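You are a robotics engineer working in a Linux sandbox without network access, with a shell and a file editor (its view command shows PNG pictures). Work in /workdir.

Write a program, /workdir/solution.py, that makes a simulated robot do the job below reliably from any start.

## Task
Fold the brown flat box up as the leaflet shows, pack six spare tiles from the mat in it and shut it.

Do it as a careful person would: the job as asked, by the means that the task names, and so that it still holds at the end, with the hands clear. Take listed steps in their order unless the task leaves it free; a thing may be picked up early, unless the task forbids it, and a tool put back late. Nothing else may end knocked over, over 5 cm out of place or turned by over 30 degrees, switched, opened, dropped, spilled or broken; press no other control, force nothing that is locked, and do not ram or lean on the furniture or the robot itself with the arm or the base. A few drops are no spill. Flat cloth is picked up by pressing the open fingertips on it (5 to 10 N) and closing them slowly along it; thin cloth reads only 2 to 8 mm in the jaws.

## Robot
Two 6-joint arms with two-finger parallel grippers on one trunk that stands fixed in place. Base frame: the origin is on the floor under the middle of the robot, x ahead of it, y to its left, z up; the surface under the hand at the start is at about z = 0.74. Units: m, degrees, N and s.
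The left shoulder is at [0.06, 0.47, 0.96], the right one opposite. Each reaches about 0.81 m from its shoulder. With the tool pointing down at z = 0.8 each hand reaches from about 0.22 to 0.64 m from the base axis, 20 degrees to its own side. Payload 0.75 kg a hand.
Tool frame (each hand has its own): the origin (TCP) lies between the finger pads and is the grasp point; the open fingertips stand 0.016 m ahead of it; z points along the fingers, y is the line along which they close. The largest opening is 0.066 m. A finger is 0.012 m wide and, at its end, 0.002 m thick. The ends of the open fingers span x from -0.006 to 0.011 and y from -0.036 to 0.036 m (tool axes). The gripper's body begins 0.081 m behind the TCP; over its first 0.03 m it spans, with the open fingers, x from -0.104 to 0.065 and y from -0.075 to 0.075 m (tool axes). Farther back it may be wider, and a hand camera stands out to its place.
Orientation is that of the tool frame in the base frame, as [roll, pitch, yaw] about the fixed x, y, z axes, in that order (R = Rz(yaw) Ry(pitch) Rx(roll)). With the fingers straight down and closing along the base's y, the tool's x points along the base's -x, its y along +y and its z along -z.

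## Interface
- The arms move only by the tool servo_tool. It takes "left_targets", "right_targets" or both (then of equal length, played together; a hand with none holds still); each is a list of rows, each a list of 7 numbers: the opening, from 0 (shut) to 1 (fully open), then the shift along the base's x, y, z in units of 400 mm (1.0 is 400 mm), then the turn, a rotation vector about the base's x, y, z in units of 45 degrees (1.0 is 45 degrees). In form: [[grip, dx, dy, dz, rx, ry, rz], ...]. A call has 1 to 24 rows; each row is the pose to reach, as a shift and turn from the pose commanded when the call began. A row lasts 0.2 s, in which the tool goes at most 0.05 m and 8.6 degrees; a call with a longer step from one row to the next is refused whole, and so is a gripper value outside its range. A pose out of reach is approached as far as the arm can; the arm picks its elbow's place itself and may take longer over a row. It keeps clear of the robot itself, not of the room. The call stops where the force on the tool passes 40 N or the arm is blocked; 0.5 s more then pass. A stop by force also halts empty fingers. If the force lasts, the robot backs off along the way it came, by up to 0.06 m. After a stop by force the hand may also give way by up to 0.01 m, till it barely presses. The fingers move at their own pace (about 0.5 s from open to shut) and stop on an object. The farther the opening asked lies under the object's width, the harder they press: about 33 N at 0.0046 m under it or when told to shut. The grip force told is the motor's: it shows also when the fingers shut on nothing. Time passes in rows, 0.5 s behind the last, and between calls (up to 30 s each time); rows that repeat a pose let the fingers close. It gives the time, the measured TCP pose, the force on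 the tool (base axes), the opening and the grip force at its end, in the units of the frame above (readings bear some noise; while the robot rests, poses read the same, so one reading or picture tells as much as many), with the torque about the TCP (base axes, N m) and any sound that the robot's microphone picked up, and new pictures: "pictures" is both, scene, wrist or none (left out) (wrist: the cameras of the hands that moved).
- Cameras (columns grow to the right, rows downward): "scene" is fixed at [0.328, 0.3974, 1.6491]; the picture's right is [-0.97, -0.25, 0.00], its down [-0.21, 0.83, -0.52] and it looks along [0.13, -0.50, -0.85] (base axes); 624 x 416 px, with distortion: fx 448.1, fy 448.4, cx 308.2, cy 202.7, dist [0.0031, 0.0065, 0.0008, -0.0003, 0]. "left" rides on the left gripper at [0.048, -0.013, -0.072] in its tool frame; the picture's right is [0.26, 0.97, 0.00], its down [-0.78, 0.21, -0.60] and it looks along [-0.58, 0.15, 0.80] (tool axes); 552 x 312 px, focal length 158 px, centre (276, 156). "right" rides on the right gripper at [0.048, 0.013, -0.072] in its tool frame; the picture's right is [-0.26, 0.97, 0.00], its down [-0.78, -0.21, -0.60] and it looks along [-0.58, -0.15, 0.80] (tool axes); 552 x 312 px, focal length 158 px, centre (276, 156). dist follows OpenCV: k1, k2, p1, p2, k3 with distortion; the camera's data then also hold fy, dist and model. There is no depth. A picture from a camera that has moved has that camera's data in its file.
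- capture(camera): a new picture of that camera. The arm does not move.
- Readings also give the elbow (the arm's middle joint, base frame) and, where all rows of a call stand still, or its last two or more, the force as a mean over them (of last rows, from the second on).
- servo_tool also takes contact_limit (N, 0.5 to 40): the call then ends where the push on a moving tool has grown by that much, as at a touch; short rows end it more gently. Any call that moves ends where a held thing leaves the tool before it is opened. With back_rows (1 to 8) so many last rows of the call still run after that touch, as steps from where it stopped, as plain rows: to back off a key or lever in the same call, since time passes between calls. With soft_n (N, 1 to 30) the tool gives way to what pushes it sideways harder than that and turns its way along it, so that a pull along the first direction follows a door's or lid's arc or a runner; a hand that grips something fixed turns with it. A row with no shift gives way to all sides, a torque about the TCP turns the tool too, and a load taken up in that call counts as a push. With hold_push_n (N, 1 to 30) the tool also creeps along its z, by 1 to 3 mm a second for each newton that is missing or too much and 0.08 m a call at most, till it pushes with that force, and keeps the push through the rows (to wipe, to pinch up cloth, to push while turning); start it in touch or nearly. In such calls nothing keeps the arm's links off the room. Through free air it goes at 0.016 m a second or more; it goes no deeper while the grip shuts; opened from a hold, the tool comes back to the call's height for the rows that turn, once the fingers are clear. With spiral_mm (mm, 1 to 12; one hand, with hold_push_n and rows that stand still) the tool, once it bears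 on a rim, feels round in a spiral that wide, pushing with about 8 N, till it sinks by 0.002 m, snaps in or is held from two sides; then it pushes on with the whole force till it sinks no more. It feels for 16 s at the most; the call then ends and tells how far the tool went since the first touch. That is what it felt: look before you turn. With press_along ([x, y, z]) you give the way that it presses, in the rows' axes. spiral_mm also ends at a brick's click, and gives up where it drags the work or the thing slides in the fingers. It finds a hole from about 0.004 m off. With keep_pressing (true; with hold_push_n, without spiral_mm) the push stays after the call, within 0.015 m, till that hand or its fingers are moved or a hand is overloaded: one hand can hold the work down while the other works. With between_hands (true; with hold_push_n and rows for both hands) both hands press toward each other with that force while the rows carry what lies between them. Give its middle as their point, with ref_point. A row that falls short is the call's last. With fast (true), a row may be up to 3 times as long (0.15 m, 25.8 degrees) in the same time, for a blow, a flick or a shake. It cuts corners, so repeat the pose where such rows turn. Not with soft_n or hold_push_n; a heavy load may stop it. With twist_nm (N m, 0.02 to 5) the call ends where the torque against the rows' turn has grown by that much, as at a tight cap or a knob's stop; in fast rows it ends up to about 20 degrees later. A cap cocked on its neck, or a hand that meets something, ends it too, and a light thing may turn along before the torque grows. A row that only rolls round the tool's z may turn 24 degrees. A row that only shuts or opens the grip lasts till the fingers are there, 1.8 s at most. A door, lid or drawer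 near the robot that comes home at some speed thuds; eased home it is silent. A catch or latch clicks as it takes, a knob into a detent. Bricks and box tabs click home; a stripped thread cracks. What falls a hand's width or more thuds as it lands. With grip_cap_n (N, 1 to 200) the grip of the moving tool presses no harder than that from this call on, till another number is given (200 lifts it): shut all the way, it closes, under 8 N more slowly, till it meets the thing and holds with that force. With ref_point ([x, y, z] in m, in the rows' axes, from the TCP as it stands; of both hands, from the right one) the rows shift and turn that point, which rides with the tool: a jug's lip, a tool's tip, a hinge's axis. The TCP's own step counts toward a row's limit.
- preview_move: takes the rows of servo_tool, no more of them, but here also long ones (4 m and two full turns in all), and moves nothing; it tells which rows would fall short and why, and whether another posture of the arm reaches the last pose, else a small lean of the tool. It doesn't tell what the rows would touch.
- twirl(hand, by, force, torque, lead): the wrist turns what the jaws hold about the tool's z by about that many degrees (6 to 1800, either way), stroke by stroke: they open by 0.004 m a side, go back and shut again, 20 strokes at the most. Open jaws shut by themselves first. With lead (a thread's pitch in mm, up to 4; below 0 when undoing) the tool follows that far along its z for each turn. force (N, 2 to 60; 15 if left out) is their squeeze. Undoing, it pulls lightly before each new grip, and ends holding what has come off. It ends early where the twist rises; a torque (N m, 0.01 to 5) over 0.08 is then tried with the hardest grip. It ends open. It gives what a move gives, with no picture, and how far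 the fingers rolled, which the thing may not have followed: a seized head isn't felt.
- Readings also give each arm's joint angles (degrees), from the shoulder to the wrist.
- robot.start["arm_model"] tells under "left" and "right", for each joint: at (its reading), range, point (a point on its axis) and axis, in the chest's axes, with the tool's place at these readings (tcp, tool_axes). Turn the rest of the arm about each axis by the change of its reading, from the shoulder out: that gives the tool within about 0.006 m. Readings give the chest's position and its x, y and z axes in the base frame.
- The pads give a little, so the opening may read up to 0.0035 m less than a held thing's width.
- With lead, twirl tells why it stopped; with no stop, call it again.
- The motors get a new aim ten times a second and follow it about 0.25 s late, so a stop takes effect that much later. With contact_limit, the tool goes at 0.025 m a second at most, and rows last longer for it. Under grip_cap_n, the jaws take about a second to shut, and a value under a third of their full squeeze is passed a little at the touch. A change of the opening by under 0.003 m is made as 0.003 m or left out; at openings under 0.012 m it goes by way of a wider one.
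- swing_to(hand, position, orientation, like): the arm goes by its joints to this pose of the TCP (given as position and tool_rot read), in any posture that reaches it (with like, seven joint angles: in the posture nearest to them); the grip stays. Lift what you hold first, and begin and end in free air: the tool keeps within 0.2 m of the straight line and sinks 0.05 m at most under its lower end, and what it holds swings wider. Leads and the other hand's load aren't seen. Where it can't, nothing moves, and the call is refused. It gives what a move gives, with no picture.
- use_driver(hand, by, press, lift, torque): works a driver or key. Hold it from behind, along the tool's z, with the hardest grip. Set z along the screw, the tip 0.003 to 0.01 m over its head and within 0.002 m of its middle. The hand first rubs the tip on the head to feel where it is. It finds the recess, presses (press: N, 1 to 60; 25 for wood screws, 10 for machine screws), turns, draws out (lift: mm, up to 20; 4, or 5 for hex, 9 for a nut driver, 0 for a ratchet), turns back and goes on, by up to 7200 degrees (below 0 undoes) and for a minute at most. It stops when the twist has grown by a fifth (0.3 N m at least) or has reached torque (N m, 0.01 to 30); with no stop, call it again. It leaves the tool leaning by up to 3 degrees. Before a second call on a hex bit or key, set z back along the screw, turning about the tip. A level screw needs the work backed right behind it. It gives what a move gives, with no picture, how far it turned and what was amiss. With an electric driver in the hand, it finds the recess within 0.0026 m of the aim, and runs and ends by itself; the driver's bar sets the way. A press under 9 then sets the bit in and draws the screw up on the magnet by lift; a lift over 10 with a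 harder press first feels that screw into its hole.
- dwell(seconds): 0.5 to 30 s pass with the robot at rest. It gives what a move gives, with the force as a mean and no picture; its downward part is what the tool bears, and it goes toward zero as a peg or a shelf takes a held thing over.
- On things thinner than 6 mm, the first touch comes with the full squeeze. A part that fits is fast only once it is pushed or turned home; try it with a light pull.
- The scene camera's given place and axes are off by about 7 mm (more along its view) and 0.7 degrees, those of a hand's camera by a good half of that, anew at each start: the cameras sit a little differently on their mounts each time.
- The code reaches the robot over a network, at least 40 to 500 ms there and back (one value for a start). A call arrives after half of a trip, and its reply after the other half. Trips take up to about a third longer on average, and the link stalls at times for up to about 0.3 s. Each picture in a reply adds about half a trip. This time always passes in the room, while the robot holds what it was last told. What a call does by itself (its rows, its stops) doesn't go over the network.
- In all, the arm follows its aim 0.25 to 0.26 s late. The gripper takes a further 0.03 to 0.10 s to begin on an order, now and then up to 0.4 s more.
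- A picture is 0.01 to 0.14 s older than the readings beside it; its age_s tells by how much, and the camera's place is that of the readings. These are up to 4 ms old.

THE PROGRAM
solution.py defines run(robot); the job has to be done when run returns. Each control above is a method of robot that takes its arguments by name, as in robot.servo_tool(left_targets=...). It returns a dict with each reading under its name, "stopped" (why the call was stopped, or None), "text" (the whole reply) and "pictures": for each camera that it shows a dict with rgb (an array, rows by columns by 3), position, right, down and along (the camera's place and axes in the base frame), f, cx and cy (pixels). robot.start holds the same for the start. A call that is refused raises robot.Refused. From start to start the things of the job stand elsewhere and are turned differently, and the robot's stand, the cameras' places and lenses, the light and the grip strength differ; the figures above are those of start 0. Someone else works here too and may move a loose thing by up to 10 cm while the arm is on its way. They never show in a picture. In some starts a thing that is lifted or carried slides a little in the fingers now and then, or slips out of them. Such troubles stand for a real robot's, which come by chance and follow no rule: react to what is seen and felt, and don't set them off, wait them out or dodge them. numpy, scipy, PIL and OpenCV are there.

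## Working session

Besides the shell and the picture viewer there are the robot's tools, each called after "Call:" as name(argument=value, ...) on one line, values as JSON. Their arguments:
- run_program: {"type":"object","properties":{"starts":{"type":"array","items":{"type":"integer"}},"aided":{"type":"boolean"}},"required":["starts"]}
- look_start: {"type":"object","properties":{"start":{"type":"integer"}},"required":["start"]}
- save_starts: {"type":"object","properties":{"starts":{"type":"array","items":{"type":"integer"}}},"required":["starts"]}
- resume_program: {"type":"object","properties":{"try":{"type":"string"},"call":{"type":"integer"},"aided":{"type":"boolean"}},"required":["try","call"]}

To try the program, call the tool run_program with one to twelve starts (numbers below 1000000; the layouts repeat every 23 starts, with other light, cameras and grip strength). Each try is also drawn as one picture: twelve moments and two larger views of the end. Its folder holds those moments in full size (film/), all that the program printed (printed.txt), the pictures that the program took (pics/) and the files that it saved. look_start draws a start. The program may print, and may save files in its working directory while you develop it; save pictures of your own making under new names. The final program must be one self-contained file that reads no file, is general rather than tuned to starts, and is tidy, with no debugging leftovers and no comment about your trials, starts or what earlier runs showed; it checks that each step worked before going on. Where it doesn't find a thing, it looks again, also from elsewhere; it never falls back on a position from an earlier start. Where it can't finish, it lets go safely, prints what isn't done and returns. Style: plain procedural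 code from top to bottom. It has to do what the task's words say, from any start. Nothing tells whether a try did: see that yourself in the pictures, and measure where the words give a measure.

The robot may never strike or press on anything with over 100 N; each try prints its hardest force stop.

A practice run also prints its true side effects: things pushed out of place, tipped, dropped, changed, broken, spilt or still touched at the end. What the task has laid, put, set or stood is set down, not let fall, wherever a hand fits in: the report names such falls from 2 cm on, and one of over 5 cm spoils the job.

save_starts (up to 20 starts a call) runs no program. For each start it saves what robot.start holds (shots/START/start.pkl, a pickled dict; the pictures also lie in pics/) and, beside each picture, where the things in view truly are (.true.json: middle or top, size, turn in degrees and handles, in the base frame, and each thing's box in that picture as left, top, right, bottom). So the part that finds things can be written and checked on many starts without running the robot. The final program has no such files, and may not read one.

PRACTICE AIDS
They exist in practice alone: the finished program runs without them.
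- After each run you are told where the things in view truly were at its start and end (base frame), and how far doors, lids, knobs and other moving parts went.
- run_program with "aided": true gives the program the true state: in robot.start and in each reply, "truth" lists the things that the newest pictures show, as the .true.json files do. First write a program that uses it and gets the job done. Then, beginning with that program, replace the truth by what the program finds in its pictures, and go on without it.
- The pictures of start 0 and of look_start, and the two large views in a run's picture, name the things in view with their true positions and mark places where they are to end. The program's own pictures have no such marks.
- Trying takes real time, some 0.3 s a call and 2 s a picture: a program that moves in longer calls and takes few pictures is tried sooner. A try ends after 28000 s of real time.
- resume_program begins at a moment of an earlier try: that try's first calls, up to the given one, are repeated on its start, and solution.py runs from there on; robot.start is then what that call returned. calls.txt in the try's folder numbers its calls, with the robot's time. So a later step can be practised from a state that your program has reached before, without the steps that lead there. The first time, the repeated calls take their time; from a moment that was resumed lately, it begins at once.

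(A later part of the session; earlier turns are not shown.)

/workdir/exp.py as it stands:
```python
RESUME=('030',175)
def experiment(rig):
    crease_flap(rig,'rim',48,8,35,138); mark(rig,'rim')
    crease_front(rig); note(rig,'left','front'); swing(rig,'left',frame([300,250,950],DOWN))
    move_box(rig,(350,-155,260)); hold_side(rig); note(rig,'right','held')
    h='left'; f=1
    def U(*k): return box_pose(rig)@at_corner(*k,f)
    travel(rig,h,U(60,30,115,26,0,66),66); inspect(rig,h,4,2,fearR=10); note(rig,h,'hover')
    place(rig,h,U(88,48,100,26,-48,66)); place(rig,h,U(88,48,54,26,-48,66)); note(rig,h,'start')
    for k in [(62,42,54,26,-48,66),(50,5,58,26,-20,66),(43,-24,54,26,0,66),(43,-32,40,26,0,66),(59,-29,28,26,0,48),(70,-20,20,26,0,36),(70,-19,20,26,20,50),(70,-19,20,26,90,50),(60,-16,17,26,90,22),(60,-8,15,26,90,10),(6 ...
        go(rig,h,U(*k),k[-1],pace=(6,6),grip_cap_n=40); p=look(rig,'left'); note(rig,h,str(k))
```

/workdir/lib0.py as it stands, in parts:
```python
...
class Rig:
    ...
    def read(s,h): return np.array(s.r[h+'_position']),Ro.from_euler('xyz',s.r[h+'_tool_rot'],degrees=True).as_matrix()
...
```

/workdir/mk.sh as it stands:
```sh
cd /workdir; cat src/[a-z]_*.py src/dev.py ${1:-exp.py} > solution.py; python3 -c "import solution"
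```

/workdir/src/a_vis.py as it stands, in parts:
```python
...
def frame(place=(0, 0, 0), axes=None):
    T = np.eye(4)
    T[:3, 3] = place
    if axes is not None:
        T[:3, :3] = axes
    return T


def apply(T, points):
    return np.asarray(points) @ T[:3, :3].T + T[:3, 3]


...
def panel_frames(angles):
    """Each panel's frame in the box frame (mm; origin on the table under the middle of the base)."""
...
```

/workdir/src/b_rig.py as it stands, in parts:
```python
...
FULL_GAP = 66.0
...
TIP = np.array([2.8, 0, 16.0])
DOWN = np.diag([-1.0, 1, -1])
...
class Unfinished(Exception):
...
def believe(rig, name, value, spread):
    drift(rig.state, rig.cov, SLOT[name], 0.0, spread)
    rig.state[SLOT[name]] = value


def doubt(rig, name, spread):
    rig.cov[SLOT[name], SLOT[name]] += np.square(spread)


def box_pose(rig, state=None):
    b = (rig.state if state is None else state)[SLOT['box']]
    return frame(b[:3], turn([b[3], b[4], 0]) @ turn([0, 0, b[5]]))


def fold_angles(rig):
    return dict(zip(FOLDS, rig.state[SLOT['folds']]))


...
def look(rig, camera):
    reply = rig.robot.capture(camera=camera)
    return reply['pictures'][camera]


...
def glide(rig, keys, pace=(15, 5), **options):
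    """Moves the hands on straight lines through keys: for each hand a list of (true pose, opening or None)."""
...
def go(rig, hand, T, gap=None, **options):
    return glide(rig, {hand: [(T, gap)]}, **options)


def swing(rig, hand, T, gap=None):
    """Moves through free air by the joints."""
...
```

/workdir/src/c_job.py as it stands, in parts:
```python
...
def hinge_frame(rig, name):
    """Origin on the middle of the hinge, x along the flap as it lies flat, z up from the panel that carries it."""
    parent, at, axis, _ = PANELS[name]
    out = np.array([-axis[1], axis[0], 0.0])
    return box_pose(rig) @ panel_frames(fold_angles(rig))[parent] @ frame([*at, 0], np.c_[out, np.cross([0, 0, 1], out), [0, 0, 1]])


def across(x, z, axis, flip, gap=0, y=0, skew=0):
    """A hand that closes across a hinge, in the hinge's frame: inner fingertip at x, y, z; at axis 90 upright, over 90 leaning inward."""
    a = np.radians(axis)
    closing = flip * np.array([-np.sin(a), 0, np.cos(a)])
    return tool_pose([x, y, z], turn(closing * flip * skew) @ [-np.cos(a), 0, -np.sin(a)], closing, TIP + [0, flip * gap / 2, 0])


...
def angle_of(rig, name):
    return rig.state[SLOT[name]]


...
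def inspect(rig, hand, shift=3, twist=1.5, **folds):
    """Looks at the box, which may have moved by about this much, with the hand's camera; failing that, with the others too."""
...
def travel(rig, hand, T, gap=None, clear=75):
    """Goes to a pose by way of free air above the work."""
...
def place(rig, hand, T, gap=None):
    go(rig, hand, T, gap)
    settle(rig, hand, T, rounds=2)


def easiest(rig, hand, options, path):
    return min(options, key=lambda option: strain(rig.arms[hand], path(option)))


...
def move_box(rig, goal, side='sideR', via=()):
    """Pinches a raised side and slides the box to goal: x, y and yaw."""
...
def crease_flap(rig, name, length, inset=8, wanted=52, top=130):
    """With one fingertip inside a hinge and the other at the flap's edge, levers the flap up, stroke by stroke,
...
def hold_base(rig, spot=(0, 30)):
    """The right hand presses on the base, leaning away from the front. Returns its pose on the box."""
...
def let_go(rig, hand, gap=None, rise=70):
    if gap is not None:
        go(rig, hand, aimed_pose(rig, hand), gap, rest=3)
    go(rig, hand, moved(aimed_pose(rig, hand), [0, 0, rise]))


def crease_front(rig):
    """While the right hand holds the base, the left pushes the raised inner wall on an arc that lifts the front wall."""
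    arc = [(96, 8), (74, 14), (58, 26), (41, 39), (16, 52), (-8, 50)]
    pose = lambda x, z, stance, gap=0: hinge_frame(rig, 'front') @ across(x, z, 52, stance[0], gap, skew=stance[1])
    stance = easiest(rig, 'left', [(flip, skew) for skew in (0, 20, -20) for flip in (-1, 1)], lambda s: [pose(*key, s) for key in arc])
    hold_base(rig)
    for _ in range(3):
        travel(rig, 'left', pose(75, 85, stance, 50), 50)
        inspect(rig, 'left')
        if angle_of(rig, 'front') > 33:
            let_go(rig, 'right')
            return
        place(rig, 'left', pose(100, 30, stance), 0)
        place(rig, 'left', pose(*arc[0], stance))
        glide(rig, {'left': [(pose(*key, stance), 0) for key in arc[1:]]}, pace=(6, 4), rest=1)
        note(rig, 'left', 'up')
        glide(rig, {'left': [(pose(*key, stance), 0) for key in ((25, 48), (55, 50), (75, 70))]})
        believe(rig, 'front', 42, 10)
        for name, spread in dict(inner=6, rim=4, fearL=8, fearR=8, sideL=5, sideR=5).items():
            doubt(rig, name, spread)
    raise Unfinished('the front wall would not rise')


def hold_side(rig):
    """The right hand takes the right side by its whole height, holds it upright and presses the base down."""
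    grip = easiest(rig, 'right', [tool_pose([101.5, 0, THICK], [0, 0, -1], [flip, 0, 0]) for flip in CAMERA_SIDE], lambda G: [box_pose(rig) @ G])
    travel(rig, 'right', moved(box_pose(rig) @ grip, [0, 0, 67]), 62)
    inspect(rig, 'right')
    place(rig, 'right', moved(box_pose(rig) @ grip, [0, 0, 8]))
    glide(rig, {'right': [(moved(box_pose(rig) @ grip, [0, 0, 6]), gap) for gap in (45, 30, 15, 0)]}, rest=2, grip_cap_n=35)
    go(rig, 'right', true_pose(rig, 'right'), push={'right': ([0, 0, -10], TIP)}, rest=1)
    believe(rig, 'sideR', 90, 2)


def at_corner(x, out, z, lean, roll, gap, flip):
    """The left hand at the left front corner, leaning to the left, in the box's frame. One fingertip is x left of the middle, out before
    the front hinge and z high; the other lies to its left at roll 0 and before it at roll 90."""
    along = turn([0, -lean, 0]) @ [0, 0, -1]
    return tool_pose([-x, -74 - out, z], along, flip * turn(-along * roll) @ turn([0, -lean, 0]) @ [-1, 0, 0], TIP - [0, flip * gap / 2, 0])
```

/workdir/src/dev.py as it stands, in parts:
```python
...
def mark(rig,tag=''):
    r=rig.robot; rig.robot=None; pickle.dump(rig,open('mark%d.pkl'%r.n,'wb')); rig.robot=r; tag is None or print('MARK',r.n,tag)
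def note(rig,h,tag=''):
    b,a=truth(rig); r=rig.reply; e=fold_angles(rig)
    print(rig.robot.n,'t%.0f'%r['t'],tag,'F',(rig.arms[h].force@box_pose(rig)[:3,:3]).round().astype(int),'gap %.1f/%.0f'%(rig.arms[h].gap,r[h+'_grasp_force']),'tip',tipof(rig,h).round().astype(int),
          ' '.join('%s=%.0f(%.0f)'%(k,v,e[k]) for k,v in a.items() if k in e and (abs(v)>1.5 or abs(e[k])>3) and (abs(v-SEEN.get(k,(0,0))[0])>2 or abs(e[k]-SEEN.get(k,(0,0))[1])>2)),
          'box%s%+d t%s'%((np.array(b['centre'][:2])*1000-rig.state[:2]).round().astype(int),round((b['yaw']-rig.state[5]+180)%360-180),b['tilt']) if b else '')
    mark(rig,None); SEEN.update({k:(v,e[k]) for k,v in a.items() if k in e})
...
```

Call:
resume_program(try="030_start14", call=175, aided=true)

```text
start 14: the program ran to its end; ended at 647 s after 139 calls; force stops 0; side effects: tile box is still touched; picture: runs/037_start14/film.png
truly, at the start (base frame, m): brown flat box middle [0.416, -0.17, 0.741], turned -175.0 degrees; spare tile middle [0.389, 0.31, 0.757], turned 162.0 degrees; brown flat box inside top [0.416, -0.172, 0.743], turned -175.0 degrees; spare tile middle [0.434, 0.126, 0.757], turned 165.0 degrees; spare tile middle [0.352, 0.144, 0.757], turned 163.0 degrees; spare tile middle [0.452, 0.209, 0.757], turned 170.0 degrees; spare tile middle [0.37, 0.227, 0.757], turned 175.0 degrees; spare tile middle [0.471, 0.292, 0.757], turned 172.0 degrees; mat middle [0.411, 0.218, 0.744], turned 168.0 degrees; brown flat box right front ear middle [0.285, -0.084, 0.741], turned to -0.0 degrees (shut 90.0, open 0.0); brown flat box right side middle [0.293, -0.181, 0.741], turned to 0.0 degrees (shut 90.0, open 0.0); brown flat box wall top middle [0.405, -0.05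, 0.741], turned to -0.0 degrees (shut 90.0, open 0.0); brown flat box front wall middle [0.407, -0.075, 0.741], turned to -0.0 degrees (shut 90.0, open 0.0); brown flat box inner wall middle [0.403, -0.026, 0.741], turned to 0.0 degrees (shut 90.0, open 0.0); brown flat box right back ear middle [0.302, -0.276, 0.741], turned to 0.0 degrees (shut 90.0, open 0.0); brown flat box back wall middle [0.424, -0.265, 0.741], turned to -0.0 degrees (shut 90.0, open 0.0)
truly, at the end (base frame, m): brown flat box middle [0.419, -0.203, 0.741], turned -151.0 degrees; spare tile middle [0.389, 0.31, 0.757], turned 162.0 degrees; brown flat box inside top [0.419, -0.205, 0.743], turned -151.0 degrees; spare tile middle [0.434, 0.126, 0.757], turned 165.0 degrees; spare tile middle [0.352, 0.144, 0.757], turned 163.0 degrees; spare tile middle [0.452, 0.209, 0.757], turned 170.0 degrees; spare tile middle [0.37, 0.227, 0.757], turned 175.0 degrees; spare tile middle [0.471, 0.292, 0.757], turned 172.0 degrees; brown flat box back wall middle [0.465, -0.287, 0.741], turned to 0.0 degrees (shut 90.0, open 0.0); brown flat box inner wall middle [0.355, -0.089, 0.766], turned to 0.4 degrees (shut 90.0, open 0.0); brown flat box wall top middle [0.361, -0.099, 0.745], turned to 60.4 degrees (shut 90.0, open 0.0); brown flat box front wall middle [0.372, -0.119, 0.742], turned to 0.0 degrees (shut 90.0, open 0.0); brown flat box right back ear middle [0.376, -0.322, 0.771], turned to 58.8 degrees (shut 90.0, open 0.0); brown flat box left back ear middle [0.538, -0.233, 0.769], turned to 57.6 degrees (shut 90.0, open 0.0); brown flat box right side middle [0.32, -0.258, 0.76], turned to 59.2 degrees (shut 90.0, open 0.0); brown flat box left side middle [0.514, -0.15, 0.762], turned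 to 68.9 degrees (shut 90.0, open 0.0)
truly, parts that move: brown flat box right front ear turns from 90 (shut) to 0 (open) degrees: -0 at the start, -0 to 70.1 on the way, 61.4 at the end; brown flat box right side turns from 90 (shut) to 0 (open) degrees: 0 at the start, 0 to 63.3 on the way, 59.2 at the end; brown flat box wall top turns from 90 (shut) to 0 (open) degrees: -0 at the start, -0 to 114 on the way, 60.4 at the end; brown flat box front wall turns from 90 (shut) to 0 (open) degrees: -0 at the start, -0.1 to 0.3 on the way, 0 at the end; brown flat box inner wall turns from 90 (shut) to 0 (open) degrees: 0 at the start, -0.9 to 13.4 on the way, 0.4 at the end; brown flat box right back ear turns from 90 (shut) to 0 (open) degrees: 0 at the start, 0 to 59.5 on the way, 58.8 at the end; brown flat box back wall turns from 90 (shut) to 0 (open) degrees: -0 at the start, -0.1 to -0 on the way, 0 at the end; brown flat box right lid wing turns from 90 (shut) to 0 (open) degrees: 0 at the start, 0 to 0 on the way, 0 at the end
187 t390 shut F [-4 -3 14] gap 51.3/10 tip [   0 -139    1] fearL=61(60) fearR=61(61) sideL=69(73) sideR=63(65) box[0 3]+0 t0
189 t398 top F [-3 -2  6] gap 27.4/0 tip [   3 -126   15] rim=10(0) box[1 0]+1 t0
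193 t405 rest F [ 1  0 -2] gap 63.5/0 tip [  -2 -145   48] inner=-1(-4) rim=9(13) bearL=58(57) box[2 2]+0 t0
198 t417 shut F [-6 -3 14] gap 53.4/8 tip [  -1 -136    3] rim=9(11) box[1 1]+0 t0
200 t423 top F [-3 -4 14] gap 43.7/5 tip [   0 -130   21] inner=13(-3) rim=43(11) box[ 2 -1]+0 t0
204 t430 rest F [-3 -2 -3] gap 63.7/0 tip [   0 -145   47] rim=15(17) box[2 1]+0 t0
210 t443 shut F [-6 -2 17] gap 54.5/8 tip [   1 -135    3]  box[0 2]+0 t0
212 t449 top F [ 2 -4 15] gap 43.2/6 tip [   1 -130   21] inner=13(-1) rim=51(16) box[1 0]+0 t0
216 t456 rest F [-4 -2 -3] gap 64.2/0 tip [   1 -144   48] rim=20(21) box[1 1]+0 t0
223 t470 shut F [-5 -2 16] gap 50.4/9 tip [   1 -135    3] rim=20(19) box[1 1]+0 t0
225 t476 top F [-1 -4 13] gap 40.7/5 tip [   0 -129   20] inner=12(4) rim=58(19) box[2 0]+0 t0
229 t483 rest F [-5 -3 -2] gap 64.4/0 tip [   0 -143   48] inner=0(5) rim=25(22) box[0 1]+0 t0
234 t495 shut F [-6 -2 13] gap 50.4/9 tip [   1 -133    3]  box[0 2]+0 t0
236 t501 top F [ 0 -5 14] gap 39.1/5 tip [   1 -127   20] inner=12(6) rim=64(22) box[ 2 -1]+0 t0
240 t508 rest F [ 0  1 -3] gap 64.4/0 tip [  -1 -142   48] inner=1(6) rim=28(24) box[-1  0]+0 t0
248 t524 shut F [-5  0 16] gap 47.4/10 tip [   1 -133    3]  box[0 1]+0 t0
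250 t530 top F [ 0 -3 13] gap 37.5/7 tip [   2 -126   19] inner=12(6) rim=68(25) box[ 1 -1]+0 t0
254 t537 rest F [-3 -1 -3] gap 64.2/0 tip [  -1 -141   49] inner=1(6) rim=31(28) box[0 1]+0 t0
263 t554 shut F [-2  4 21] gap 35.0/7 tip [   1 -127    3] inner=4(6) rim=47(28) box[0 2]+0 t0
264 t559 top F [ 1 -1 13] gap 3.5/9 tip [   1 -114    5] rim=114(28) fearL=70(60) fearR=70(61) box[1 0]+0 t0
268 t567 rest F [-5 -3 -2] gap 63.7/0 tip [   2 -139   48] rim=59(62) fearL=61(60) fearR=61(61) box[1 1]+1 t0
MARK 268 rim
287 t604 up F [ 0 -8  1] gap 0.0/19 tip [  0 -65  52] bearR=59(61) box[2 0]+1 t0
   FIX 294 front 0 15
300 t624 up F [ 1 -8  1] gap 0.0/19 tip [ -1 -66  52] sideR=60(62) box[1 3]+0 t0
   FIX 307 rim 60 51
   FIX 307 front 0 13
313 t644 up F [-1 -8  1] gap 0.0/18 tip [  0 -65  54]  box[0 2]+0 t0
UNFINISHED the front wall would not rise
MARK 314 end
```

```bash
cd /workdir; python3 - <<'E'
s=open('src/c_job.py').read()
a=s.index('def crease_front'); b=s.index('def hold_side')
s=s[:a]+'''def crease_front(rig):
    """While the right hand holds the base, the left scoops under the raised inner wall with one finger and lifts the front wall."""
    scoop = [(98, 7), (61, 7), (25, 39), (8, 42), (-4, 38)]
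    pose = lambda x, z, stance: hinge_frame(rig, 'front') @ across(x, z, 50, stance[0], -FULL_GAP, skew=stance[1])
    stance = easiest(rig, 'left', [(flip, skew) for skew in (0, 20, -20) for flip in (-1, 1)], lambda s: [pose(*key, s) for key in scoop])
    hold_base(rig)
    for _ in range(4):
        travel(rig, 'left', pose(95, 55, stance), FULL_GAP, clear=55)
        inspect(rig, 'left')
        if angle_of(rig, 'front') > 33:
            let_go(rig, 'right')
            return
        place(rig, 'left', pose(*scoop[0], stance))
        for key in scoop[1:]:
            glide(rig, {'left': [(pose(*key, stance), FULL_GAP)]}, pace=(6, 4))
            look(rig, 'left'); note(rig, 'left', 'up')
        glide(rig, {'left': [(pose(*key, stance), FULL_GAP) for key in ((30, 35), (70, 30), (95, 55))]})
        believe(rig, 'front', 42, 12)
        for name, spread in dict(inner=4, rim=12, fearL=8, fearR=8, sideL=5, sideR=5).items():
            doubt(rig, name, spread)
    raise Unfinished('the front wall would not rise')


'''+s[b:]
open('src/c_job.py','w').write(s)
s=open('exp.py').read()
s=s.replace("('030',175)","('037',268)").replace("    crease_flap(rig,'rim',48,8,35,138); mark(rig,'rim')\n","")
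open('exp.py','w').write(s)
E
sh mk.sh
```

```text
(no output)
```

Call:
resume_program(try="037_start14", call=268, aided=true)

```text
start 14: the program ran to its end; ended at 665 s after 67 calls; force stops 0; side effects: tile box is still touched; picture: runs/038_start14/film.png
truly, at the start (base frame, m): brown flat box middle [0.416, -0.17, 0.741], turned -175.0 degrees; spare tile middle [0.389, 0.31, 0.757], turned 162.0 degrees; brown flat box inside top [0.416, -0.172, 0.743], turned -175.0 degrees; spare tile middle [0.434, 0.126, 0.757], turned 165.0 degrees; spare tile middle [0.352, 0.144, 0.757], turned 163.0 degrees; spare tile middle [0.452, 0.209, 0.757], turned 170.0 degrees; spare tile middle [0.37, 0.227, 0.757], turned 175.0 degrees; spare tile middle [0.471, 0.292, 0.757], turned 172.0 degrees; mat middle [0.411, 0.218, 0.744], turned 168.0 degrees; brown flat box right front ear middle [0.285, -0.084, 0.741], turned to -0.0 degrees (shut 90.0, open 0.0); brown flat box right side middle [0.293, -0.181, 0.741], turned to 0.0 degrees (shut 90.0, open 0.0); brown flat box wall top middle [0.405, -0.05, 0.741], turned to -0.0 degrees (shut 90.0, open 0.0); brown flat box front wall middle [0.407, -0.075, 0.741], turned to -0.0 degrees (shut 90.0, open 0.0); brown flat box inner wall middle [0.403, -0.026, 0.741], turned to 0.0 degrees (shut 90.0, open 0.0); brown flat box right back ear middle [0.302, -0.276, 0.741], turned to 0.0 degrees (shut 90.0, open 0.0); brown flat box back wall middle [0.424, -0.265, 0.741], turned to -0.0 degrees (shut 90.0, open 0.0)
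truly, at the end (base frame, m): brown flat box middle [0.419, -0.203, 0.741], turned -151.0 degrees; spare tile middle [0.389, 0.31, 0.757], turned 162.0 degrees; brown flat box inside top [0.42, -0.205, 0.743], turned -151.0 degrees; spare tile middle [0.434, 0.126, 0.757], turned 165.0 degrees; spare tile middle [0.352, 0.144, 0.757], turned 163.0 degrees; spare tile middle [0.452, 0.209, 0.757], turned 170.0 degrees; spare tile middle [0.37, 0.227, 0.757], turned 175.0 degrees; spare tile middle [0.471, 0.292, 0.757], turned 172.0 degrees; brown flat box back wall middle [0.466, -0.287, 0.741], turned to 0.0 degrees (shut 90.0, open 0.0); brown flat box inner wall middle [0.354, -0.087, 0.764], turned to -1.4 degrees (shut 90.0, open 0.0); brown flat box wall top middle [0.361, -0.099, 0.744], turned to 55.5 degrees (shut 90.0, open 0.0); brown flat box right back ear middle [0.377, -0.322, 0.771], turned to 58.8 degrees (shut 90.0, open 0.0); brown flat box front wall middle [0.373, -0.119, 0.741], turned to -0.0 degrees (shut 90.0, open 0.0); brown flat box left back ear middle [0.539, -0.232, 0.769], turned to 57.6 degrees (shut 90.0, open 0.0); brown flat box right side middle [0.32, -0.258, 0.76], turned to 57.6 degrees (shut 90.0, open 0.0); brown flat box left side middle [0.515, -0.15, 0.762], turned to 68.0 degrees (shut 90.0, open 0.0)
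truly, parts that move: brown flat box right front ear turns from 90 (shut) to 0 (open) degrees: -0 at the start, -0 to 83.3 on the way, 61.4 at the end; brown flat box right side turns from 90 (shut) to 0 (open) degrees: 0 at the start, 0 to 63.3 on the way, 57.6 at the end; brown flat box wall top turns from 90 (shut) to 0 (open) degrees: -0 at the start, -0 to 122.5 on the way, 55.5 at the end; brown flat box front wall turns from 90 (shut) to 0 (open) degrees: -0 at the start, -0.1 to 11.4 on the way, -0 at the end; brown flat box inner wall turns from 90 (shut) to 0 (open) degrees: 0 at the start, -1.5 to 13.4 on the way, -1.4 at the end; brown flat box right back ear turns from 90 (shut) to 0 (open) degrees: 0 at the start, 0 to 59.5 on the way, 58.8 at the end; brown flat box back wall turns from 90 (shut) to 0 (open) degrees: -0 at the start, -0.1 to -0 on the way, 0 at the end; brown flat box right lid wing turns from 90 (shut) to 0 (open) degrees: 0 at the start, 0 to 0 on the way, 0 at the end
284 t596 up F [ 0 -6  2] gap 66.0/0 tip [   2 -109   33] rim=59(63) fearL=61(60) bearR=59(61) fearR=61(61) bearL=58(57) sideR=62(62) box[1 2]+1 t0
286 t599 up F [  0 -12   1] gap 66.0/0 tip [  2 -76  60] inner=5(-1) rim=106(63) front=11(0) fearL=71(60) fearR=73(61) sideR=60(62) box[1 2]+1 t0
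288 t601 up F [  0 -12   2] gap 66.0/0 tip [  2 -58  66] inner=8(-1) rim=118(63) fearL=83(60) fearR=83(61) box[1 2]+1 t0
290 t603 up F [  0 -10   1] gap 66.0/0 tip [  0 -44  64] rim=65(63) fearL=61(60) fearR=61(61) box[1 2]+1 t0
   FIX 294 rim 50 65
299 t616 up F [-1 -6  2] gap 66.0/0 tip [   1 -111   30] rim=50(50) box[1 2]+1 t0
301 t619 up F [  0 -12   2] gap 66.0/0 tip [  2 -76  59] inner=4(-0) rim=106(50) front=9(3) fearL=69(62) fearR=71(61) box[1 2]+1 t0
303 t621 up F [  0 -12   2] gap 66.0/0 tip [  1 -58  65] inner=7(-0) rim=120(50) fearL=83(62) fearR=83(61) box[2 2]+1 t0
305 t623 up F [  0 -10   1] gap 66.0/0 tip [  1 -45  64] rim=68(50) fearL=61(62) fearR=61(61) box[2 2]+1 t0
   FIX 309 front 0 10
314 t636 up F [ 0 -6  1] gap 66.0/0 tip [   1 -110   30] rim=53(52) box[1 2]+0 t0
316 t639 up F [  0 -12   1] gap 66.0/0 tip [  0 -76  60] inner=4(0) rim=106(52) front=9(-0) fearL=69(62) fearR=70(61) box[1 2]+0 t0
318 t641 up F [  0 -11   2] gap 66.0/0 tip [  0 -58  65] inner=6(0) rim=121(52) fearL=82(62) fearR=82(61) box[1 2]+0 t0
320 t643 up F [ 0 -8  1] gap 66.0/0 tip [  0 -45  64] rim=69(52) fearL=61(62) fearR=61(61) box[1 2]+0 t0
   FIX 323 rim 54 40
   FIX 323 front 0 55
328 t654 up F [ 0 -6  2] gap 66.0/0 tip [   0 -109   29] rim=54(54) box[2 4]+0 t0
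330 t658 up F [  0 -11   2] gap 66.0/0 tip [ -1 -76  57] inner=4(1) rim=110(54) front=10(-0) fearL=74(60) fearR=74(61) box[2 4]+0 t0
332 t660 up F [  0 -11   2] gap 66.0/0 tip [ -1 -59  64] inner=6(1) rim=122(54) fearL=83(60) fearR=83(61) box[2 4]+0 t0
334 t662 up F [  0 -10   1] gap 66.0/0 tip [ -1 -45  62] rim=70(54) fearL=61(60) fearR=61(61) box[2 4]+0 t0
UNFINISHED the front wall would not rise
MARK 335 end
```

```bash
cd /workdir; python3 - <<'E'
s=open('src/c_job.py').read()
a=s.index('def crease_front'); b=s.index('def hold_side')
s=s[:a]+'''def crease_front(rig):
    """While the right hand holds the base, the left pinches the raised inner wall and lifts the front wall by it,
    then gets a finger under the front wall and pushes it upright."""
    lift = [(43.2 * np.cos(a) + 21 * np.cos(b), 43.2 * np.sin(a) + 21 * np.sin(b), np.degrees(b), 0)
            for a, b in np.radians([(0, 46), (18, 50), (36, 54), (54, 58)])]
    pinch = [(98, 7, 46, 66), (68, 7, 46, 66), (60, 13, 46, 66), (60, 13, 46, 25), *lift, (*lift[-1][:3], 30), (*lift[-1][:3], 66), (66, 28, 50, 66)]
    scoop = [(64, 7, 46, 66), (32, 7, 46, 66), (13, 22, 48, 66), (-3, 30, 50, 66), (30, 22, 48, 66), (70, 25, 48, 66)]
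    pose = lambda x, z, axis, gap, stance: hinge_frame(rig, 'front') @ across(x, z, axis, stance[0], -gap, skew=stance[1])
    stance = easiest(rig, 'left', [(flip, skew) for skew in (0, 20, -20) for flip in (-1, 1)], lambda s: [pose(*key, s) for key in pinch + scoop])
    hold_base(rig)
    for _ in range(4):
        travel(rig, 'left', pose(95, 55, 50, 66, stance), FULL_GAP, clear=55)
        inspect(rig, 'left')
        note(rig, 'left', 'seen')
        if angle_of(rig, 'front') > 33:
            let_go(rig, 'right')
            return
        place(rig, 'left', pose(*pinch[0], stance))
        for key in pinch[1:] + scoop:
            glide(rig, {'left': [(pose(*key, stance), key[3])]}, pace=(6, 4), grip_cap_n=12, rest=2 * (key is lift[0]))
            if key in (lift[0], lift[-1], scoop[0], scoop[1], scoop[3]): look(rig, 'left'); note(rig, 'left', 'up')
        believe(rig, 'front', 45, 12)
        for name, spread in dict(inner=4, rim=15, fearL=8, fearR=8, sideL=5, sideR=5).items():
            doubt(rig, name, spread)
    raise Unfinished('the front wall would not rise')


'''+s[b:]
open('src/c_job.py','w').write(s)
E
sh mk.sh
```

```text
(no output)
```

Call:
resume_program(try="037_start14", call=268, aided=true)

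```text
start 14: the program ran to its end; ended at 716 s after 91 calls; force stops 0; side effects: tile box right side is still touched; tile box left front ear is still touched; picture: runs/039_start14/film.png
truly, at the start (base frame, m): brown flat box middle [0.416, -0.17, 0.741], turned -175.0 degrees; spare tile middle [0.389, 0.31, 0.757], turned 162.0 degrees; brown flat box inside top [0.416, -0.172, 0.743], turned -175.0 degrees; spare tile middle [0.434, 0.126, 0.757], turned 165.0 degrees; spare tile middle [0.352, 0.144, 0.757], turned 163.0 degrees; spare tile middle [0.452, 0.209, 0.757], turned 170.0 degrees; spare tile middle [0.37, 0.227, 0.757], turned 175.0 degrees; spare tile middle [0.471, 0.292, 0.757], turned 172.0 degrees; mat middle [0.411, 0.218, 0.744], turned 168.0 degrees; brown flat box right front ear middle [0.285, -0.084, 0.741], turned to -0.0 degrees (shut 90.0, open 0.0); brown flat box right side middle [0.293, -0.181, 0.741], turned to 0.0 degrees (shut 90.0, open 0.0); brown flat box wall top middle [0.405, -0.05, 0.741], turned to -0.0 degrees (shut 90.0, open 0.0); brown flat box front wall middle [0.407, -0.075, 0.741], turned to -0.0 degrees (shut 90.0, open 0.0); brown flat box inner wall middle [0.403, -0.026, 0.741], turned to 0.0 degrees (shut 90.0, open 0.0); brown flat box right back ear middle [0.302, -0.276, 0.741], turned to 0.0 degrees (shut 90.0, open 0.0); brown flat box back wall middle [0.424, -0.265, 0.741], turned to -0.0 degrees (shut 90.0, open 0.0)
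truly, at the end (base frame, m): brown flat box middle [0.358, -0.146, 0.741], turned -102.0 degrees; spare tile middle [0.389, 0.31, 0.757], turned 162.0 degrees; brown flat box inside top [0.36, -0.147, 0.743], turned -102.0 degrees; spare tile middle [0.434, 0.126, 0.757], turned 165.0 degrees; spare tile middle [0.352, 0.144, 0.757], turned 163.0 degrees; spare tile middle [0.452, 0.209, 0.757], turned 170.0 degrees; spare tile middle [0.37, 0.227, 0.757], turned 175.0 degrees; spare tile middle [0.471, 0.292, 0.757], turned 172.0 degrees; brown flat box right side middle [0.337, -0.246, 0.763], turned to 88.7 degrees (shut 90.0, open 0.0); brown flat box left front ear middle [0.306, -0.049, 0.771], turned to 89.8 degrees (shut 90.0, open 0.0); brown flat box front wall middle [0.264, -0.127, 0.744], turned to 7.2 degrees (shut 90.0, open 0.0); brown flat box left side middle [0.381, -0.039, 0.762], turned to 68.5 degrees (shut 90.0, open 0.0); brown flat box right front ear middle [0.26, -0.205, 0.763], turned to 61.7 degrees (shut 90.0, open 0.0); brown flat box wall top middle [0.242, -0.122, 0.75], turned to 59.4 degrees (shut 90.0, open 0.0); brown flat box right back ear middle [0.423, -0.243, 0.763], turned to 58.8 degrees (shut 90.0, open 0.0); brown flat box inner wall middle [0.233, -0.12, 0.773], turned to 0.8 degrees (shut 90.0, open 0.0)
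truly, parts that move: brown flat box right front ear turns from 90 (shut) to 0 (open) degrees: -0 at the start, -0 to 88.8 on the way, 61.7 at the end; brown flat box right side turns from 90 (shut) to 0 (open) degrees: 0 at the start, 0 to 89.5 on the way, 88.7 at the end; brown flat box wall top turns from 90 (shut) to 0 (open) degrees: -0 at the start, -0 to 92.6 on the way, 59.4 at the end; brown flat box front wall turns from 90 (shut) to 0 (open) degrees: -0 at the start, -0 to 74.8 on the way, 7.2 at the end; brown flat box inner wall turns from 90 (shut) to 0 (open) degrees: 0 at the start, -6.1 to 4.7 on the way, 0.8 at the end; brown flat box right back ear turns from 90 (shut) to 0 (open) degrees: 0 at the start, 0 to 58.9 on the way, 58.8 at the end; brown flat box back wall turns from 90 (shut) to 0 (open) degrees: -0 at the start, -0 to 0.1 on the way, 0 at the end; brown flat box left front ear turns from 90 (shut) to 0 (open) degrees: 61 at the start, 60 to 89.9 on the way, 89.8 at the end
 tip [   3 -143   82] rim=59(63) bearR=59(61) bearL=58(57) sideR=62(62) sideL=69(72) fearL=61(60) fearR=61(61) box[1 2]+0 t0
286 t600 up F [0 3 1] gap 2.3/14 tip [  -2 -132   17] inner=-2(-1) rim=49(63) box[2 2]+0 t0
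290 t606 up F [ -1 -16   1] gap 3.9/14 tip [  -2 -118   44] inner=-6(-1) rim=44(63) front=31(0) box[3 2]+0 t0
295 t614 up F [0 2 1] gap 65.8/0 tip [   0 -115   32] rim=60(63) front=13(0) box[3 2]+0 t0
297 t616 up F [  0 -10   2] gap 66.0/1 tip [  0 -87  27]  box[4 2]+0 t0
300 t621 up F [  0 -18   0] gap 66.0/1 tip [  0 -53  41] rim=54(63) front=74(0) fearL=88(60) fearR=88(61) sideL=63(72) box[5 2]+0 t0
   FIX 305 inner 1 -9
305 t628 seen F [ 1  6 -1] gap 65.8/0 tip [   2 -148   79] rim=54(59) front=37(36) sideL=63(65) fearR=61(61) fearL=61(61) box[2 6]+0 t0
306 t631 front F [-1  5 -2] gap 65.8/0 tip [   2 -149   79]  box[1 5]+0 t0
   FIX 320 front 29 36
320 t657 moved F [ 0  0 -2] gap 61.4/0 tip [104   0  69] sideR=63(65) front=29(29) box[1 4]+0 t0
330 t679 held F [ 4 -1 23] gap 2.1/22 tip [98  2  9] sideR=88(90) fearR=80(60) front=27(33) box[4 6]+0 t0
333 t684 hover F [-5 -4  0] gap 65.8/0 tip [ -85 -104  100] fearR=80(75) fearL=60(58) inner=1(-3) rim=54(50) front=27(29) box[1 2]+0 t0
337 t691 start F [-2 -1  4] gap 66.0/0 tip [-108  -98   44] fearR=65(75) rim=76(50) front=8(29) box[1 2]+0 t0
339 t693 (62, 42, 54, 26, -48, 66) F [-11  -5   4] gap 65.3/0 tip [-89 -88  41] fearR=62(75) sideL=82(66) inner=5(-3) front=0(29) rim=93(50) box[0 2]+1 t0
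341 t695 (50, 5, 58, 26, -20, 66) F [-6 -5  2] gap 66.0/0 tip [-81 -68  41] sideL=78(66) front=7(29) inner=1(-3) rim=60(50) box[0 2]+1 t0
343 t698 (43, -24, 54, 26, 0, 66) F [-6 -6  1] gap 66.0/1 tip [-75 -49  37]  box[0 2]+1 t0
345 t700 (43, -32, 40, 26, 0, 66) F [-5 -4  2] gap 65.8/0 tip [-74 -42  24] sideL=71(66) box[0 2]+1 t0
347 t701 (59, -29, 28, 26, 0, 48) F [ 5  5 -2] gap 47.8/0 tip [-82 -43  16]  box[1 1]+1 t0
349 t703 (70, -20, 20, 26, 0, 36) F [ 5  5 -3] gap 36.6/0 tip [-86 -54  11]  box[1 1]+1 t0
351 t706 (70, -19, 20, 26, 20, 50) F [3 6 0] gap 49.9/0 tip [-90 -61  12]  box[1 1]+1 t0
353 t709 (70, -19, 20, 26, 90, 50) F [-1  0 -3] gap 49.9/0 tip [-71 -80  19]  box[1 2]+1 t0
355 t711 (60, -16, 17, 26, 90, 22) F [-4 -5  2] gap 22.3/0 tip [-61 -70  16] fearL=82(58) box[1 2]+1 t0
357 t714 (60, -8, 15, 26, 90, 10) F [ 0 -1  1] gap 10.3/0 tip [-61 -72  14] fearL=86(58) box[1 2]+1 t0
359 t715 (60, -3, 15, 26, 90, 0) F [-3 -2  5] gap 2.1/24 tip [-60 -72  13] fearL=90(58) box[1 2]+1 t0
MARK 359 end
```

```bash
cd /workdir; python3 - <<'E'
s=open('src/c_job.py').read()
a=s.index('def crease_front'); b=s.index('def hold_side')
s=s[:a]+'''def crease_front(rig):
    """While the right hand holds the base, the left pinches the raised inner wall and lifts the front wall by it,
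    then gets a finger under the front wall and pushes it upright."""
    lift = [(43.2 * np.cos(a) + 21 * np.cos(b), 43.2 * np.sin(a) + 21 * np.sin(b), np.degrees(b), 0)
            for a, b in np.radians([(0, 46), (20, 50), (40, 54), (58, 58)])]
    strokes = [([(70, 6, 46, 66), (60, 13, 46, 66), (60, 13, 46, 25), lift[0], lift[0]], None),
               (lift[1:], (-3, 0, 3)),
               ([(*lift[-1][:3], 30), (*lift[-1][:3], 66), (66, 28, 50, 66), (64, 7, 46, 66), (34, 7, 46, 66)], None),
               ([(16, 24, 48, 66), (3, 32, 50, 66), (-7, 33, 50, 66)], (-5, 0, 0)),
               ([(30, 24, 48, 66), (70, 28, 48, 66)], None)]
    pose = lambda x, z, axis, gap, stance: hinge_frame(rig, 'front') @ across(x, z, axis, stance[0], -gap, skew=stance[1])
    stance = easiest(rig, 'left', [(flip, skew) for skew in (0, 20, -20) for flip in (-1, 1)],
                     lambda s: [pose(*key, s) for keys, _ in strokes for key in keys])
    hold_base(rig)
    for _ in range(4):
        travel(rig, 'left', pose(95, 55, 50, 66, stance), FULL_GAP, clear=55)
        inspect(rig, 'left')
        note(rig, 'left', 'seen')
        if angle_of(rig, 'front') > 40:
            let_go(rig, 'right')
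            return
        place(rig, 'left', pose(104, 6, 46, 66, stance))
        for keys, force in strokes:
            push = {'left': (hinge_frame(rig, 'front')[:3, :3] @ force, TIP)} if force else {}
            glide(rig, {'left': [(pose(*key, stance), key[3]) for key in keys]}, pace=(6, 4), push=push, grip_cap_n=15, rest=2)
            look(rig, 'left'); note(rig, 'left', 'up')
        believe(rig, 'front', 48, 12)
        for name, spread in dict(inner=4, rim=12, fearL=8, fearR=8, sideL=5, sideR=5).items():
            doubt(rig, name, spread)
    raise Unfinished('the front wall would not rise')


'''+s[b:]
open('src/c_job.py','w').write(s)
E
cat > exp.py <<'E'
RESUME=('037',216)
def experiment(rig):
    crease_front(rig); swing(rig,'left',frame([300,250,950],DOWN))
    move_box(rig,(350,-155,260)); hold_side(rig); note(rig,'right','held')
    h='left'; f=1
    def U(*k): return box_pose(rig)@at_corner(*k,f)
    travel(rig,h,U(60,30,115,26,0,66),66); inspect(rig,h,4,2,fearR=10,front=6); note(rig,h,'hover')
    e=apply(panel_frames(fold_angles(rig))['inner'],[0,-165,0]); u0=-74-e[1]+20; print(e)
    place(rig,h,U(78,u0,100,30,-20,66)); place(rig,h,U(78,u0,56,30,-20,66)); note(rig,h,'start')
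    for k in [(78,8,60,30,-20,66),(50,-7,60,30,-20,66),(46,-26,54,28,0,66),(43,-32,40,26,0,66),(59,-29,28,26,0,48),(70,-20,20,26,0,36),(70,-19,20,26,20,50),(70,-19,20,26,90,50),(60,-16,17,26,90,22),(60,-8,15,26,90,10),(60,-3,15,26,90,0)]:
        go(rig,h,U(*k),k[-1],pace=(6,6),grip_cap_n=40); p=look(rig,'left'); note(rig,h,str(k[:3]))
E
sh mk.sh
```

```text
(no output)
```

Call:
resume_program(try="037_start14", call=216, aided=true)

```text
start 14: the program ran to its end; ended at 617 s after 99 calls; force stops 0; side effects: tile box front is still touched; tile box inner is still touched; tile box right side is still touched; picture: runs/040_start14/film.png
truly, at the start (base frame, m): brown flat box middle [0.416, -0.17, 0.741], turned -175.0 degrees; spare tile middle [0.389, 0.31, 0.757], turned 162.0 degrees; brown flat box inside top [0.416, -0.172, 0.743], turned -175.0 degrees; spare tile middle [0.434, 0.126, 0.757], turned 165.0 degrees; spare tile middle [0.352, 0.144, 0.757], turned 163.0 degrees; spare tile middle [0.452, 0.209, 0.757], turned 170.0 degrees; spare tile middle [0.37, 0.227, 0.757], turned 175.0 degrees; spare tile middle [0.471, 0.292, 0.757], turned 172.0 degrees; mat middle [0.411, 0.218, 0.744], turned 168.0 degrees; brown flat box right front ear middle [0.285, -0.084, 0.741], turned to -0.0 degrees (shut 90.0, open 0.0); brown flat box right side middle [0.293, -0.181, 0.741], turned to 0.0 degrees (shut 90.0, open 0.0); brown flat box wall top middle [0.405, -0.05, 0.741], turned to -0.0 degrees (shut 90.0, open 0.0); brown flat box front wall middle [0.407, -0.075, 0.741], turned to -0.0 degrees (shut 90.0, open 0.0); brown flat box inner wall middle [0.403, -0.026, 0.741], turned to 0.0 degrees (shut 90.0,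 open 0.0); brown flat box right back ear middle [0.302, -0.276, 0.741], turned to 0.0 degrees (shut 90.0, open 0.0); brown flat box back wall middle [0.424, -0.265, 0.741], turned to -0.0 degrees (shut 90.0, open 0.0)
truly, at the end (base frame, m): brown flat box middle [0.351, -0.155, 0.741], turned -102.0 degrees; spare tile middle [0.389, 0.31, 0.757], turned 162.0 degrees; brown flat box inside top [0.352, -0.155, 0.743], turned -102.0 degrees; spare tile middle [0.434, 0.126, 0.757], turned 165.0 degrees; spare tile middle [0.352, 0.144, 0.757], turned 163.0 degrees; spare tile middle [0.452, 0.209, 0.757], turned 170.0 degrees; spare tile middle [0.37, 0.227, 0.757], turned 175.0 degrees; spare tile middle [0.471, 0.292, 0.757], turned 172.0 degrees; brown flat box right side middle [0.329, -0.254, 0.763], turned to 90.0 degrees (shut 90.0, open 0.0); brown flat box wall top middle [0.282, -0.14, 0.784], turned to 97.1 degrees (shut 90.0, open 0.0); brown flat box inner wall middle [0.293, -0.142, 0.764], turned to 58.3 degrees (shut 90.0, open 0.0); brown flat box left side middle [0.372, -0.056, 0.763], turned to 90.0 degrees (shut 90.0, open 0.0); brown flat box front wall middle [0.278, -0.139, 0.763], turned to 90.1 degrees (shut 90.0, open 0.0); brown flat box right back ear middle [0.415, -0.252, 0.763], turned to 59.0 degrees (shut 90.0, open 0.0); brown flat box back wall middle [0.444, -0.176, 0.741], turned to 0.0 degrees (shut 90.0, open 0.0); brown flat box left back ear middle [0.45, -0.094, 0.763], turned to 57.6 degrees (shut 90.0, open 0.0)
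truly, parts that move: brown flat box right front ear turns from 90 (shut) to 0 (open) degrees: -0 at the start, -0 to 125.9 on the way, 89.7 at the end; brown flat box right side turns from 90 (shut) to 0 (open) degrees: 0 at the start, 0 to 90 on the way, 90 at the end; brown flat box wall top turns from 90 (shut) to 0 (open) degrees: -0 at the start, -0 to 98.1 on the way, 97.1 at the end; brown flat box front wall turns from 90 (shut) to 0 (open) degrees: -0 at the start, -0.1 to 106.9 on the way, 90.1 at the end; brown flat box inner wall turns from 90 (shut) to 0 (open) degrees: 0 at the start, -9.1 to 58.3 on the way, 58.3 at the end; brown flat box right back ear turns from 90 (shut) to 0 (open) degrees: 0 at the start, 0 to 59.5 on the way, 59 at the end; brown flat box back wall turns from 90 (shut) to 0 (open) degrees: -0 at the start, -0.2 to 6 on the way, 0 at the end; brown flat box right lid wing turns from 90 (shut) to 0 (open) degrees: 0 at the start, 0 to 0 on the way, 0 at the end
9   20] inner=4(2) rim=33(20) front=9(0) fearR=61(61) box[2 2]+0 t0
235 t493 up F [ -1 -12 -10] gap 3.2/15 tip [ -4 -94  72] inner=-9(2) rim=4(20) front=62(0) back=6(0) fearL=74(60) fearR=72(61) sideR=58(63) box[3 1]+0 t6
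238 t500 up F [ 1 -6  2] gap 65.5/0 tip [ -1 -81  37] rim=20(20) front=30(0) fearL=61(60) fearR=61(61) box[3 1]+0 t0
240 t504 up F [  0 -12   0] gap 66.0/1 tip [ -3 -29  73] rim=23(20) front=107(0) fearL=129(60) sideR=53(63) fearR=126(61) box[3 1]+0 t0
242 t509 up F [ 0  6 -3] gap 65.5/0 tip [  -1 -117   56] rim=20(20) front=44(0) fearL=70(60) fearR=67(61) box[3 1]+0 t0
   FIX 247 sideR 52 63
   FIX 247 sideL 56 64
   FIX 247 fearL 70 62
247 t514 seen F [ 0 -5  2] gap 65.5/0 tip [   3 -143   79] rim=20(17) front=44(44) sideR=52(52) sideL=56(56) fearL=70(70) box[0 1]+0 t0
   FIX 255 fearR 67 59
262 t543 moved F [ 1  0 -2] gap 61.6/0 tip [105  -2  69] sideR=63(65) fearR=67(67) box[1 4]+0 t0
273 t559 moved F [ 1 -1 -3] gap 62.3/0 tip [103   0  70]  box[1 5]+0 t0
   FIX 280 rim 20 10
284 t579 held F [-6  8 16] gap 2.1/24 tip [103  -2   8] sideR=88(90) fearR=85(66) front=44(48) rim=20(20) box[2 1]+0 t0
   FIX 288 fearR 85 73
288 t584 hover F [ 5  5 -1] gap 65.5/0 tip [ -90 -103  101] fearR=85(85) fearL=68(66) front=44(44) sideL=56(59) box[0 2]+0 t0
[   0.  -126.1   74.5]
293 t591 start F [3 1 0] gap 65.5/0 tip [-105 -135   41]  box[-1  1]+0 t0
295 t594 (78, 8, 60) F [-4 -5  2] gap 65.8/1 tip [-103  -72   46] fearL=87(66) fearR=89(85) inner=3(1) rim=27(19) front=80(44) box[-1  1]+0 t0
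297 t597 (50, -7, 60) F [-10 -10   4] gap 66.0/1 tip [-77 -58  45] fearL=90(66) sideL=88(59) rim=30(19) front=91(44) box[-1  0]+0 t0
299 t599 (46, -26, 54) F [-7 -8  4] gap 66.0/2 tip [-72 -49  43] inner=10(1) rim=55(19) box[0 0]+0 t0
301 t601 (43, -32, 40) F [-10  -8   8] gap 66.0/1 tip [-70 -42  33] sideL=92(59) rim=76(19) box[ 0 -1]-1 t0
303 t603 (59, -29, 28) F [5 7 3] gap 49.0/3 tip [-77 -39  30] rim=91(19) box[ 1 -3]-1 t0
305 t605 (70, -20, 20) F [ 6 10  3] gap 37.3/3 tip [-82 -43  29] rim=97(19) box[-1 -2]-1 t0
307 t607 (70, -19, 20) F [2 5 4] gap 50.6/2 tip [-86 -54  26]  box[-1 -2]-1 t0
309 t611 (70, -19, 20) F [0 3 2] gap 50.6/2 tip [-65 -68  37] inner=12(1) box[-2 -2]+0 t0
311 t613 (60, -16, 17) F [-12  -9  11] gap 24.2/10 tip [-58 -68  29] inner=40(1) box[-4 -2]+0 t0
313 t615 (60, -8, 15) F [-5 -2 16] gap 16.3/17 tip [-58 -69  28] inner=58(1) box[-2 -3]+0 t0
315 t616 (60, -3, 15) F [-6 -2 17] gap 16.3/16 tip [-58 -69  28]  box[-2 -3]+0 t0
MARK 315 end
```

```bash
cd /workdir
cat > exp.py <<'E'
RESUME=('040',309)
def experiment(rig):
    h='left'; f=1
    def U(*k): return box_pose(rig)@at_corner(*k,f)
    def st(k,F=None,**o):
        go(rig,h,U(*k),k[-1],pace=(5,6),grip_cap_n=60,push={h:(box_pose(rig)[:3,:3]@F,TIP)} if F else {},**o); p=look(rig,'left'); note(rig,h,str(k[:3]))
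    st((60,-35,32,26,90,50),(0,0,-4))
    st((60,-31,20,26,90,44),(0,0,-6))
    st((60,-22,15,26,90,30))
    st((60,-10,17,26,90,13))
    st((60,-3,17,26,90,0),rest=3)
    st((60,-3,14,26,90,0),(0,0,-10),rest=3)
    st((60,-25,17,26,90,44),rest=3)
    st((60,-25,70,26,90,44),rest=3)
E
sh mk.sh
```

```text
(no output)
```

Call:
resume_program(try="040_start14", call=309, aided=true)

```text
start 14: the program ran to its end; ended at 632 s after 16 calls; force stops 0; side effects: tile box right side is still touched; picture: runs/041_start14/film.png
truly, at the start (base frame, m): brown flat box middle [0.416, -0.17, 0.741], turned -175.0 degrees; spare tile middle [0.389, 0.31, 0.757], turned 162.0 degrees; brown flat box inside top [0.416, -0.172, 0.743], turned -175.0 degrees; spare tile middle [0.434, 0.126, 0.757], turned 165.0 degrees; spare tile middle [0.352, 0.144, 0.757], turned 163.0 degrees; spare tile middle [0.452, 0.209, 0.757], turned 170.0 degrees; spare tile middle [0.37, 0.227, 0.757], turned 175.0 degrees; spare tile middle [0.471, 0.292, 0.757], turned 172.0 degrees; mat middle [0.411, 0.218, 0.744], turned 168.0 degrees; brown flat box right front ear middle [0.285, -0.084, 0.741], turned to -0.0 degrees (shut 90.0, open 0.0); brown flat box right side middle [0.293, -0.181, 0.741], turned to 0.0 degrees (shut 90.0, open 0.0); brown flat box wall top middle [0.405, -0.05, 0.741], turned to -0.0 degrees (shut 90.0, open 0.0); brown flat box front wall middle [0.407, -0.075, 0.741], turned to -0.0 degrees (shut 90.0, open 0.0); brown flat box inner wall middle [0.403, -0.026, 0.741], turned to 0.0 degrees (shut 90.0, open 0.0); brown flat box right back ear middle [0.302, -0.276, 0.741], turned to 0.0 degrees (shut 90.0, open 0.0); brown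 flat box back wall middle [0.424, -0.265, 0.741], turned to -0.0 degrees (shut 90.0, open 0.0)
truly, at the end (base frame, m): brown flat box middle [0.349, -0.154, 0.741], turned -102.0 degrees; spare tile middle [0.389, 0.31, 0.757], turned 162.0 degrees; brown flat box inside top [0.351, -0.154, 0.743], turned -102.0 degrees; spare tile middle [0.434, 0.126, 0.757], turned 165.0 degrees; spare tile middle [0.352, 0.144, 0.757], turned 163.0 degrees; spare tile middle [0.452, 0.209, 0.757], turned 170.0 degrees; spare tile middle [0.37, 0.227, 0.757], turned 175.0 degrees; spare tile middle [0.471, 0.292, 0.757], turned 172.0 degrees; brown flat box right side middle [0.328, -0.253, 0.763], turned to 89.3 degrees (shut 90.0, open 0.0); brown flat box left front ear middle [0.291, -0.056, 0.77], turned to 75.5 degrees (shut 90.0, open 0.0); brown flat box right front ear middle [0.263, -0.212, 0.763], turned to 87.0 degrees (shut 90.0, open 0.0); brown flat box inner wall middle [0.273, -0.138, 0.795], turned to 35.8 degrees (shut 90.0, open 0.0); brown flat box wall top middle [0.254, -0.134, 0.78], turned to 55.9 degrees (shut 90.0, open 0.0); brown flat box right back ear middle [0.414, -0.25, 0.763], turned to 59.0 degrees (shut 90.0, open 0.0); brown flat box left side middle [0.372, -0.048, 0.762], turned to 71.9 degrees (shut 90.0, open 0.0); brown flat box front wall middle [0.265, -0.136, 0.759], turned to 55.3 degrees (shut 90.0, open 0.0)
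truly, parts that move: brown flat box right front ear turns from 90 (shut) to 0 (open) degrees: -0 at the start, -0 to 90.1 on the way, 87 at the end; brown flat box right side turns from 90 (shut) to 0 (open) degrees: 0 at the start, 0 to 90 on the way, 89.3 at the end; brown flat box wall top turns from 90 (shut) to 0 (open) degrees: -0 at the start, -0 to 97.8 on the way, 55.9 at the end; brown flat box front wall turns from 90 (shut) to 0 (open) degrees: -0 at the start, -0.1 to 106.9 on the way, 55.3 at the end; brown flat box inner wall turns from 90 (shut) to 0 (open) degrees: 0 at the start, -9.1 to 67.3 on the way, 35.8 at the end; brown flat box right back ear turns from 90 (shut) to 0 (open) degrees: 0 at the start, 0 to 59.2 on the way, 59 at the end; brown flat box back wall turns from 90 (shut) to 0 (open) degrees: -0 at the start, -0.2 to 6 on the way, 0 at the end; brown flat box left front ear turns from 90 (shut) to 0 (open) degrees: 60.6 at the start, 60.6 to 129.3 on the way, 75.5 at the end
311 t614 (60, -35, 32) F [-5 -3  4] gap 50.1/0 tip [-67 -64  22] sideR=90(91) fearL=90(66) sideL=90(59) fearR=90(85) rim=97(19) inner=33(1) front=89(44) bearR=59(60) box[-2 -2]+0 t0
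313 t616 (60, -31, 20) F [ 0  3 10] gap 44.2/2 tip [-64 -60  19] bearL=58(57) box[-2 -2]+0 t0
315 t618 (60, -22, 15) F [-4  0  5] gap 30.6/6 tip [-63 -64  18] inner=44(1) box[-3 -1]+0 t0
317 t620 (60, -10, 17) F [ 2  3 -4] gap 20.2/24 tip [-60 -68  17] inner=62(1) box[-3 -2]+0 t0
319 t622 (60, -3, 17) F [ 4  4 -4] gap 20.0/23 tip [-60 -69  17]  box[-3 -2]+0 t0
321 t625 (60, -3, 14) F [ 1  3 16] gap 19.3/21 tip [-60 -69  17] inner=67(1) rim=92(19) box[-3 -2]+0 t0
323 t627 (60, -25, 17) F [ 2  3 -1] gap 44.9/2 tip [-61 -72  19] rim=87(19) inner=56(1) box[-3 -2]+0 t0
325 t631 (60, -25, 70) F [-1 -1 -3] gap 44.4/0 tip [-57 -70  72] fearL=76(66) fearR=87(85) inner=36(1) rim=56(19) sideL=72(59) front=55(44) box[-4 -2]+0 t0
MARK 325 end
```

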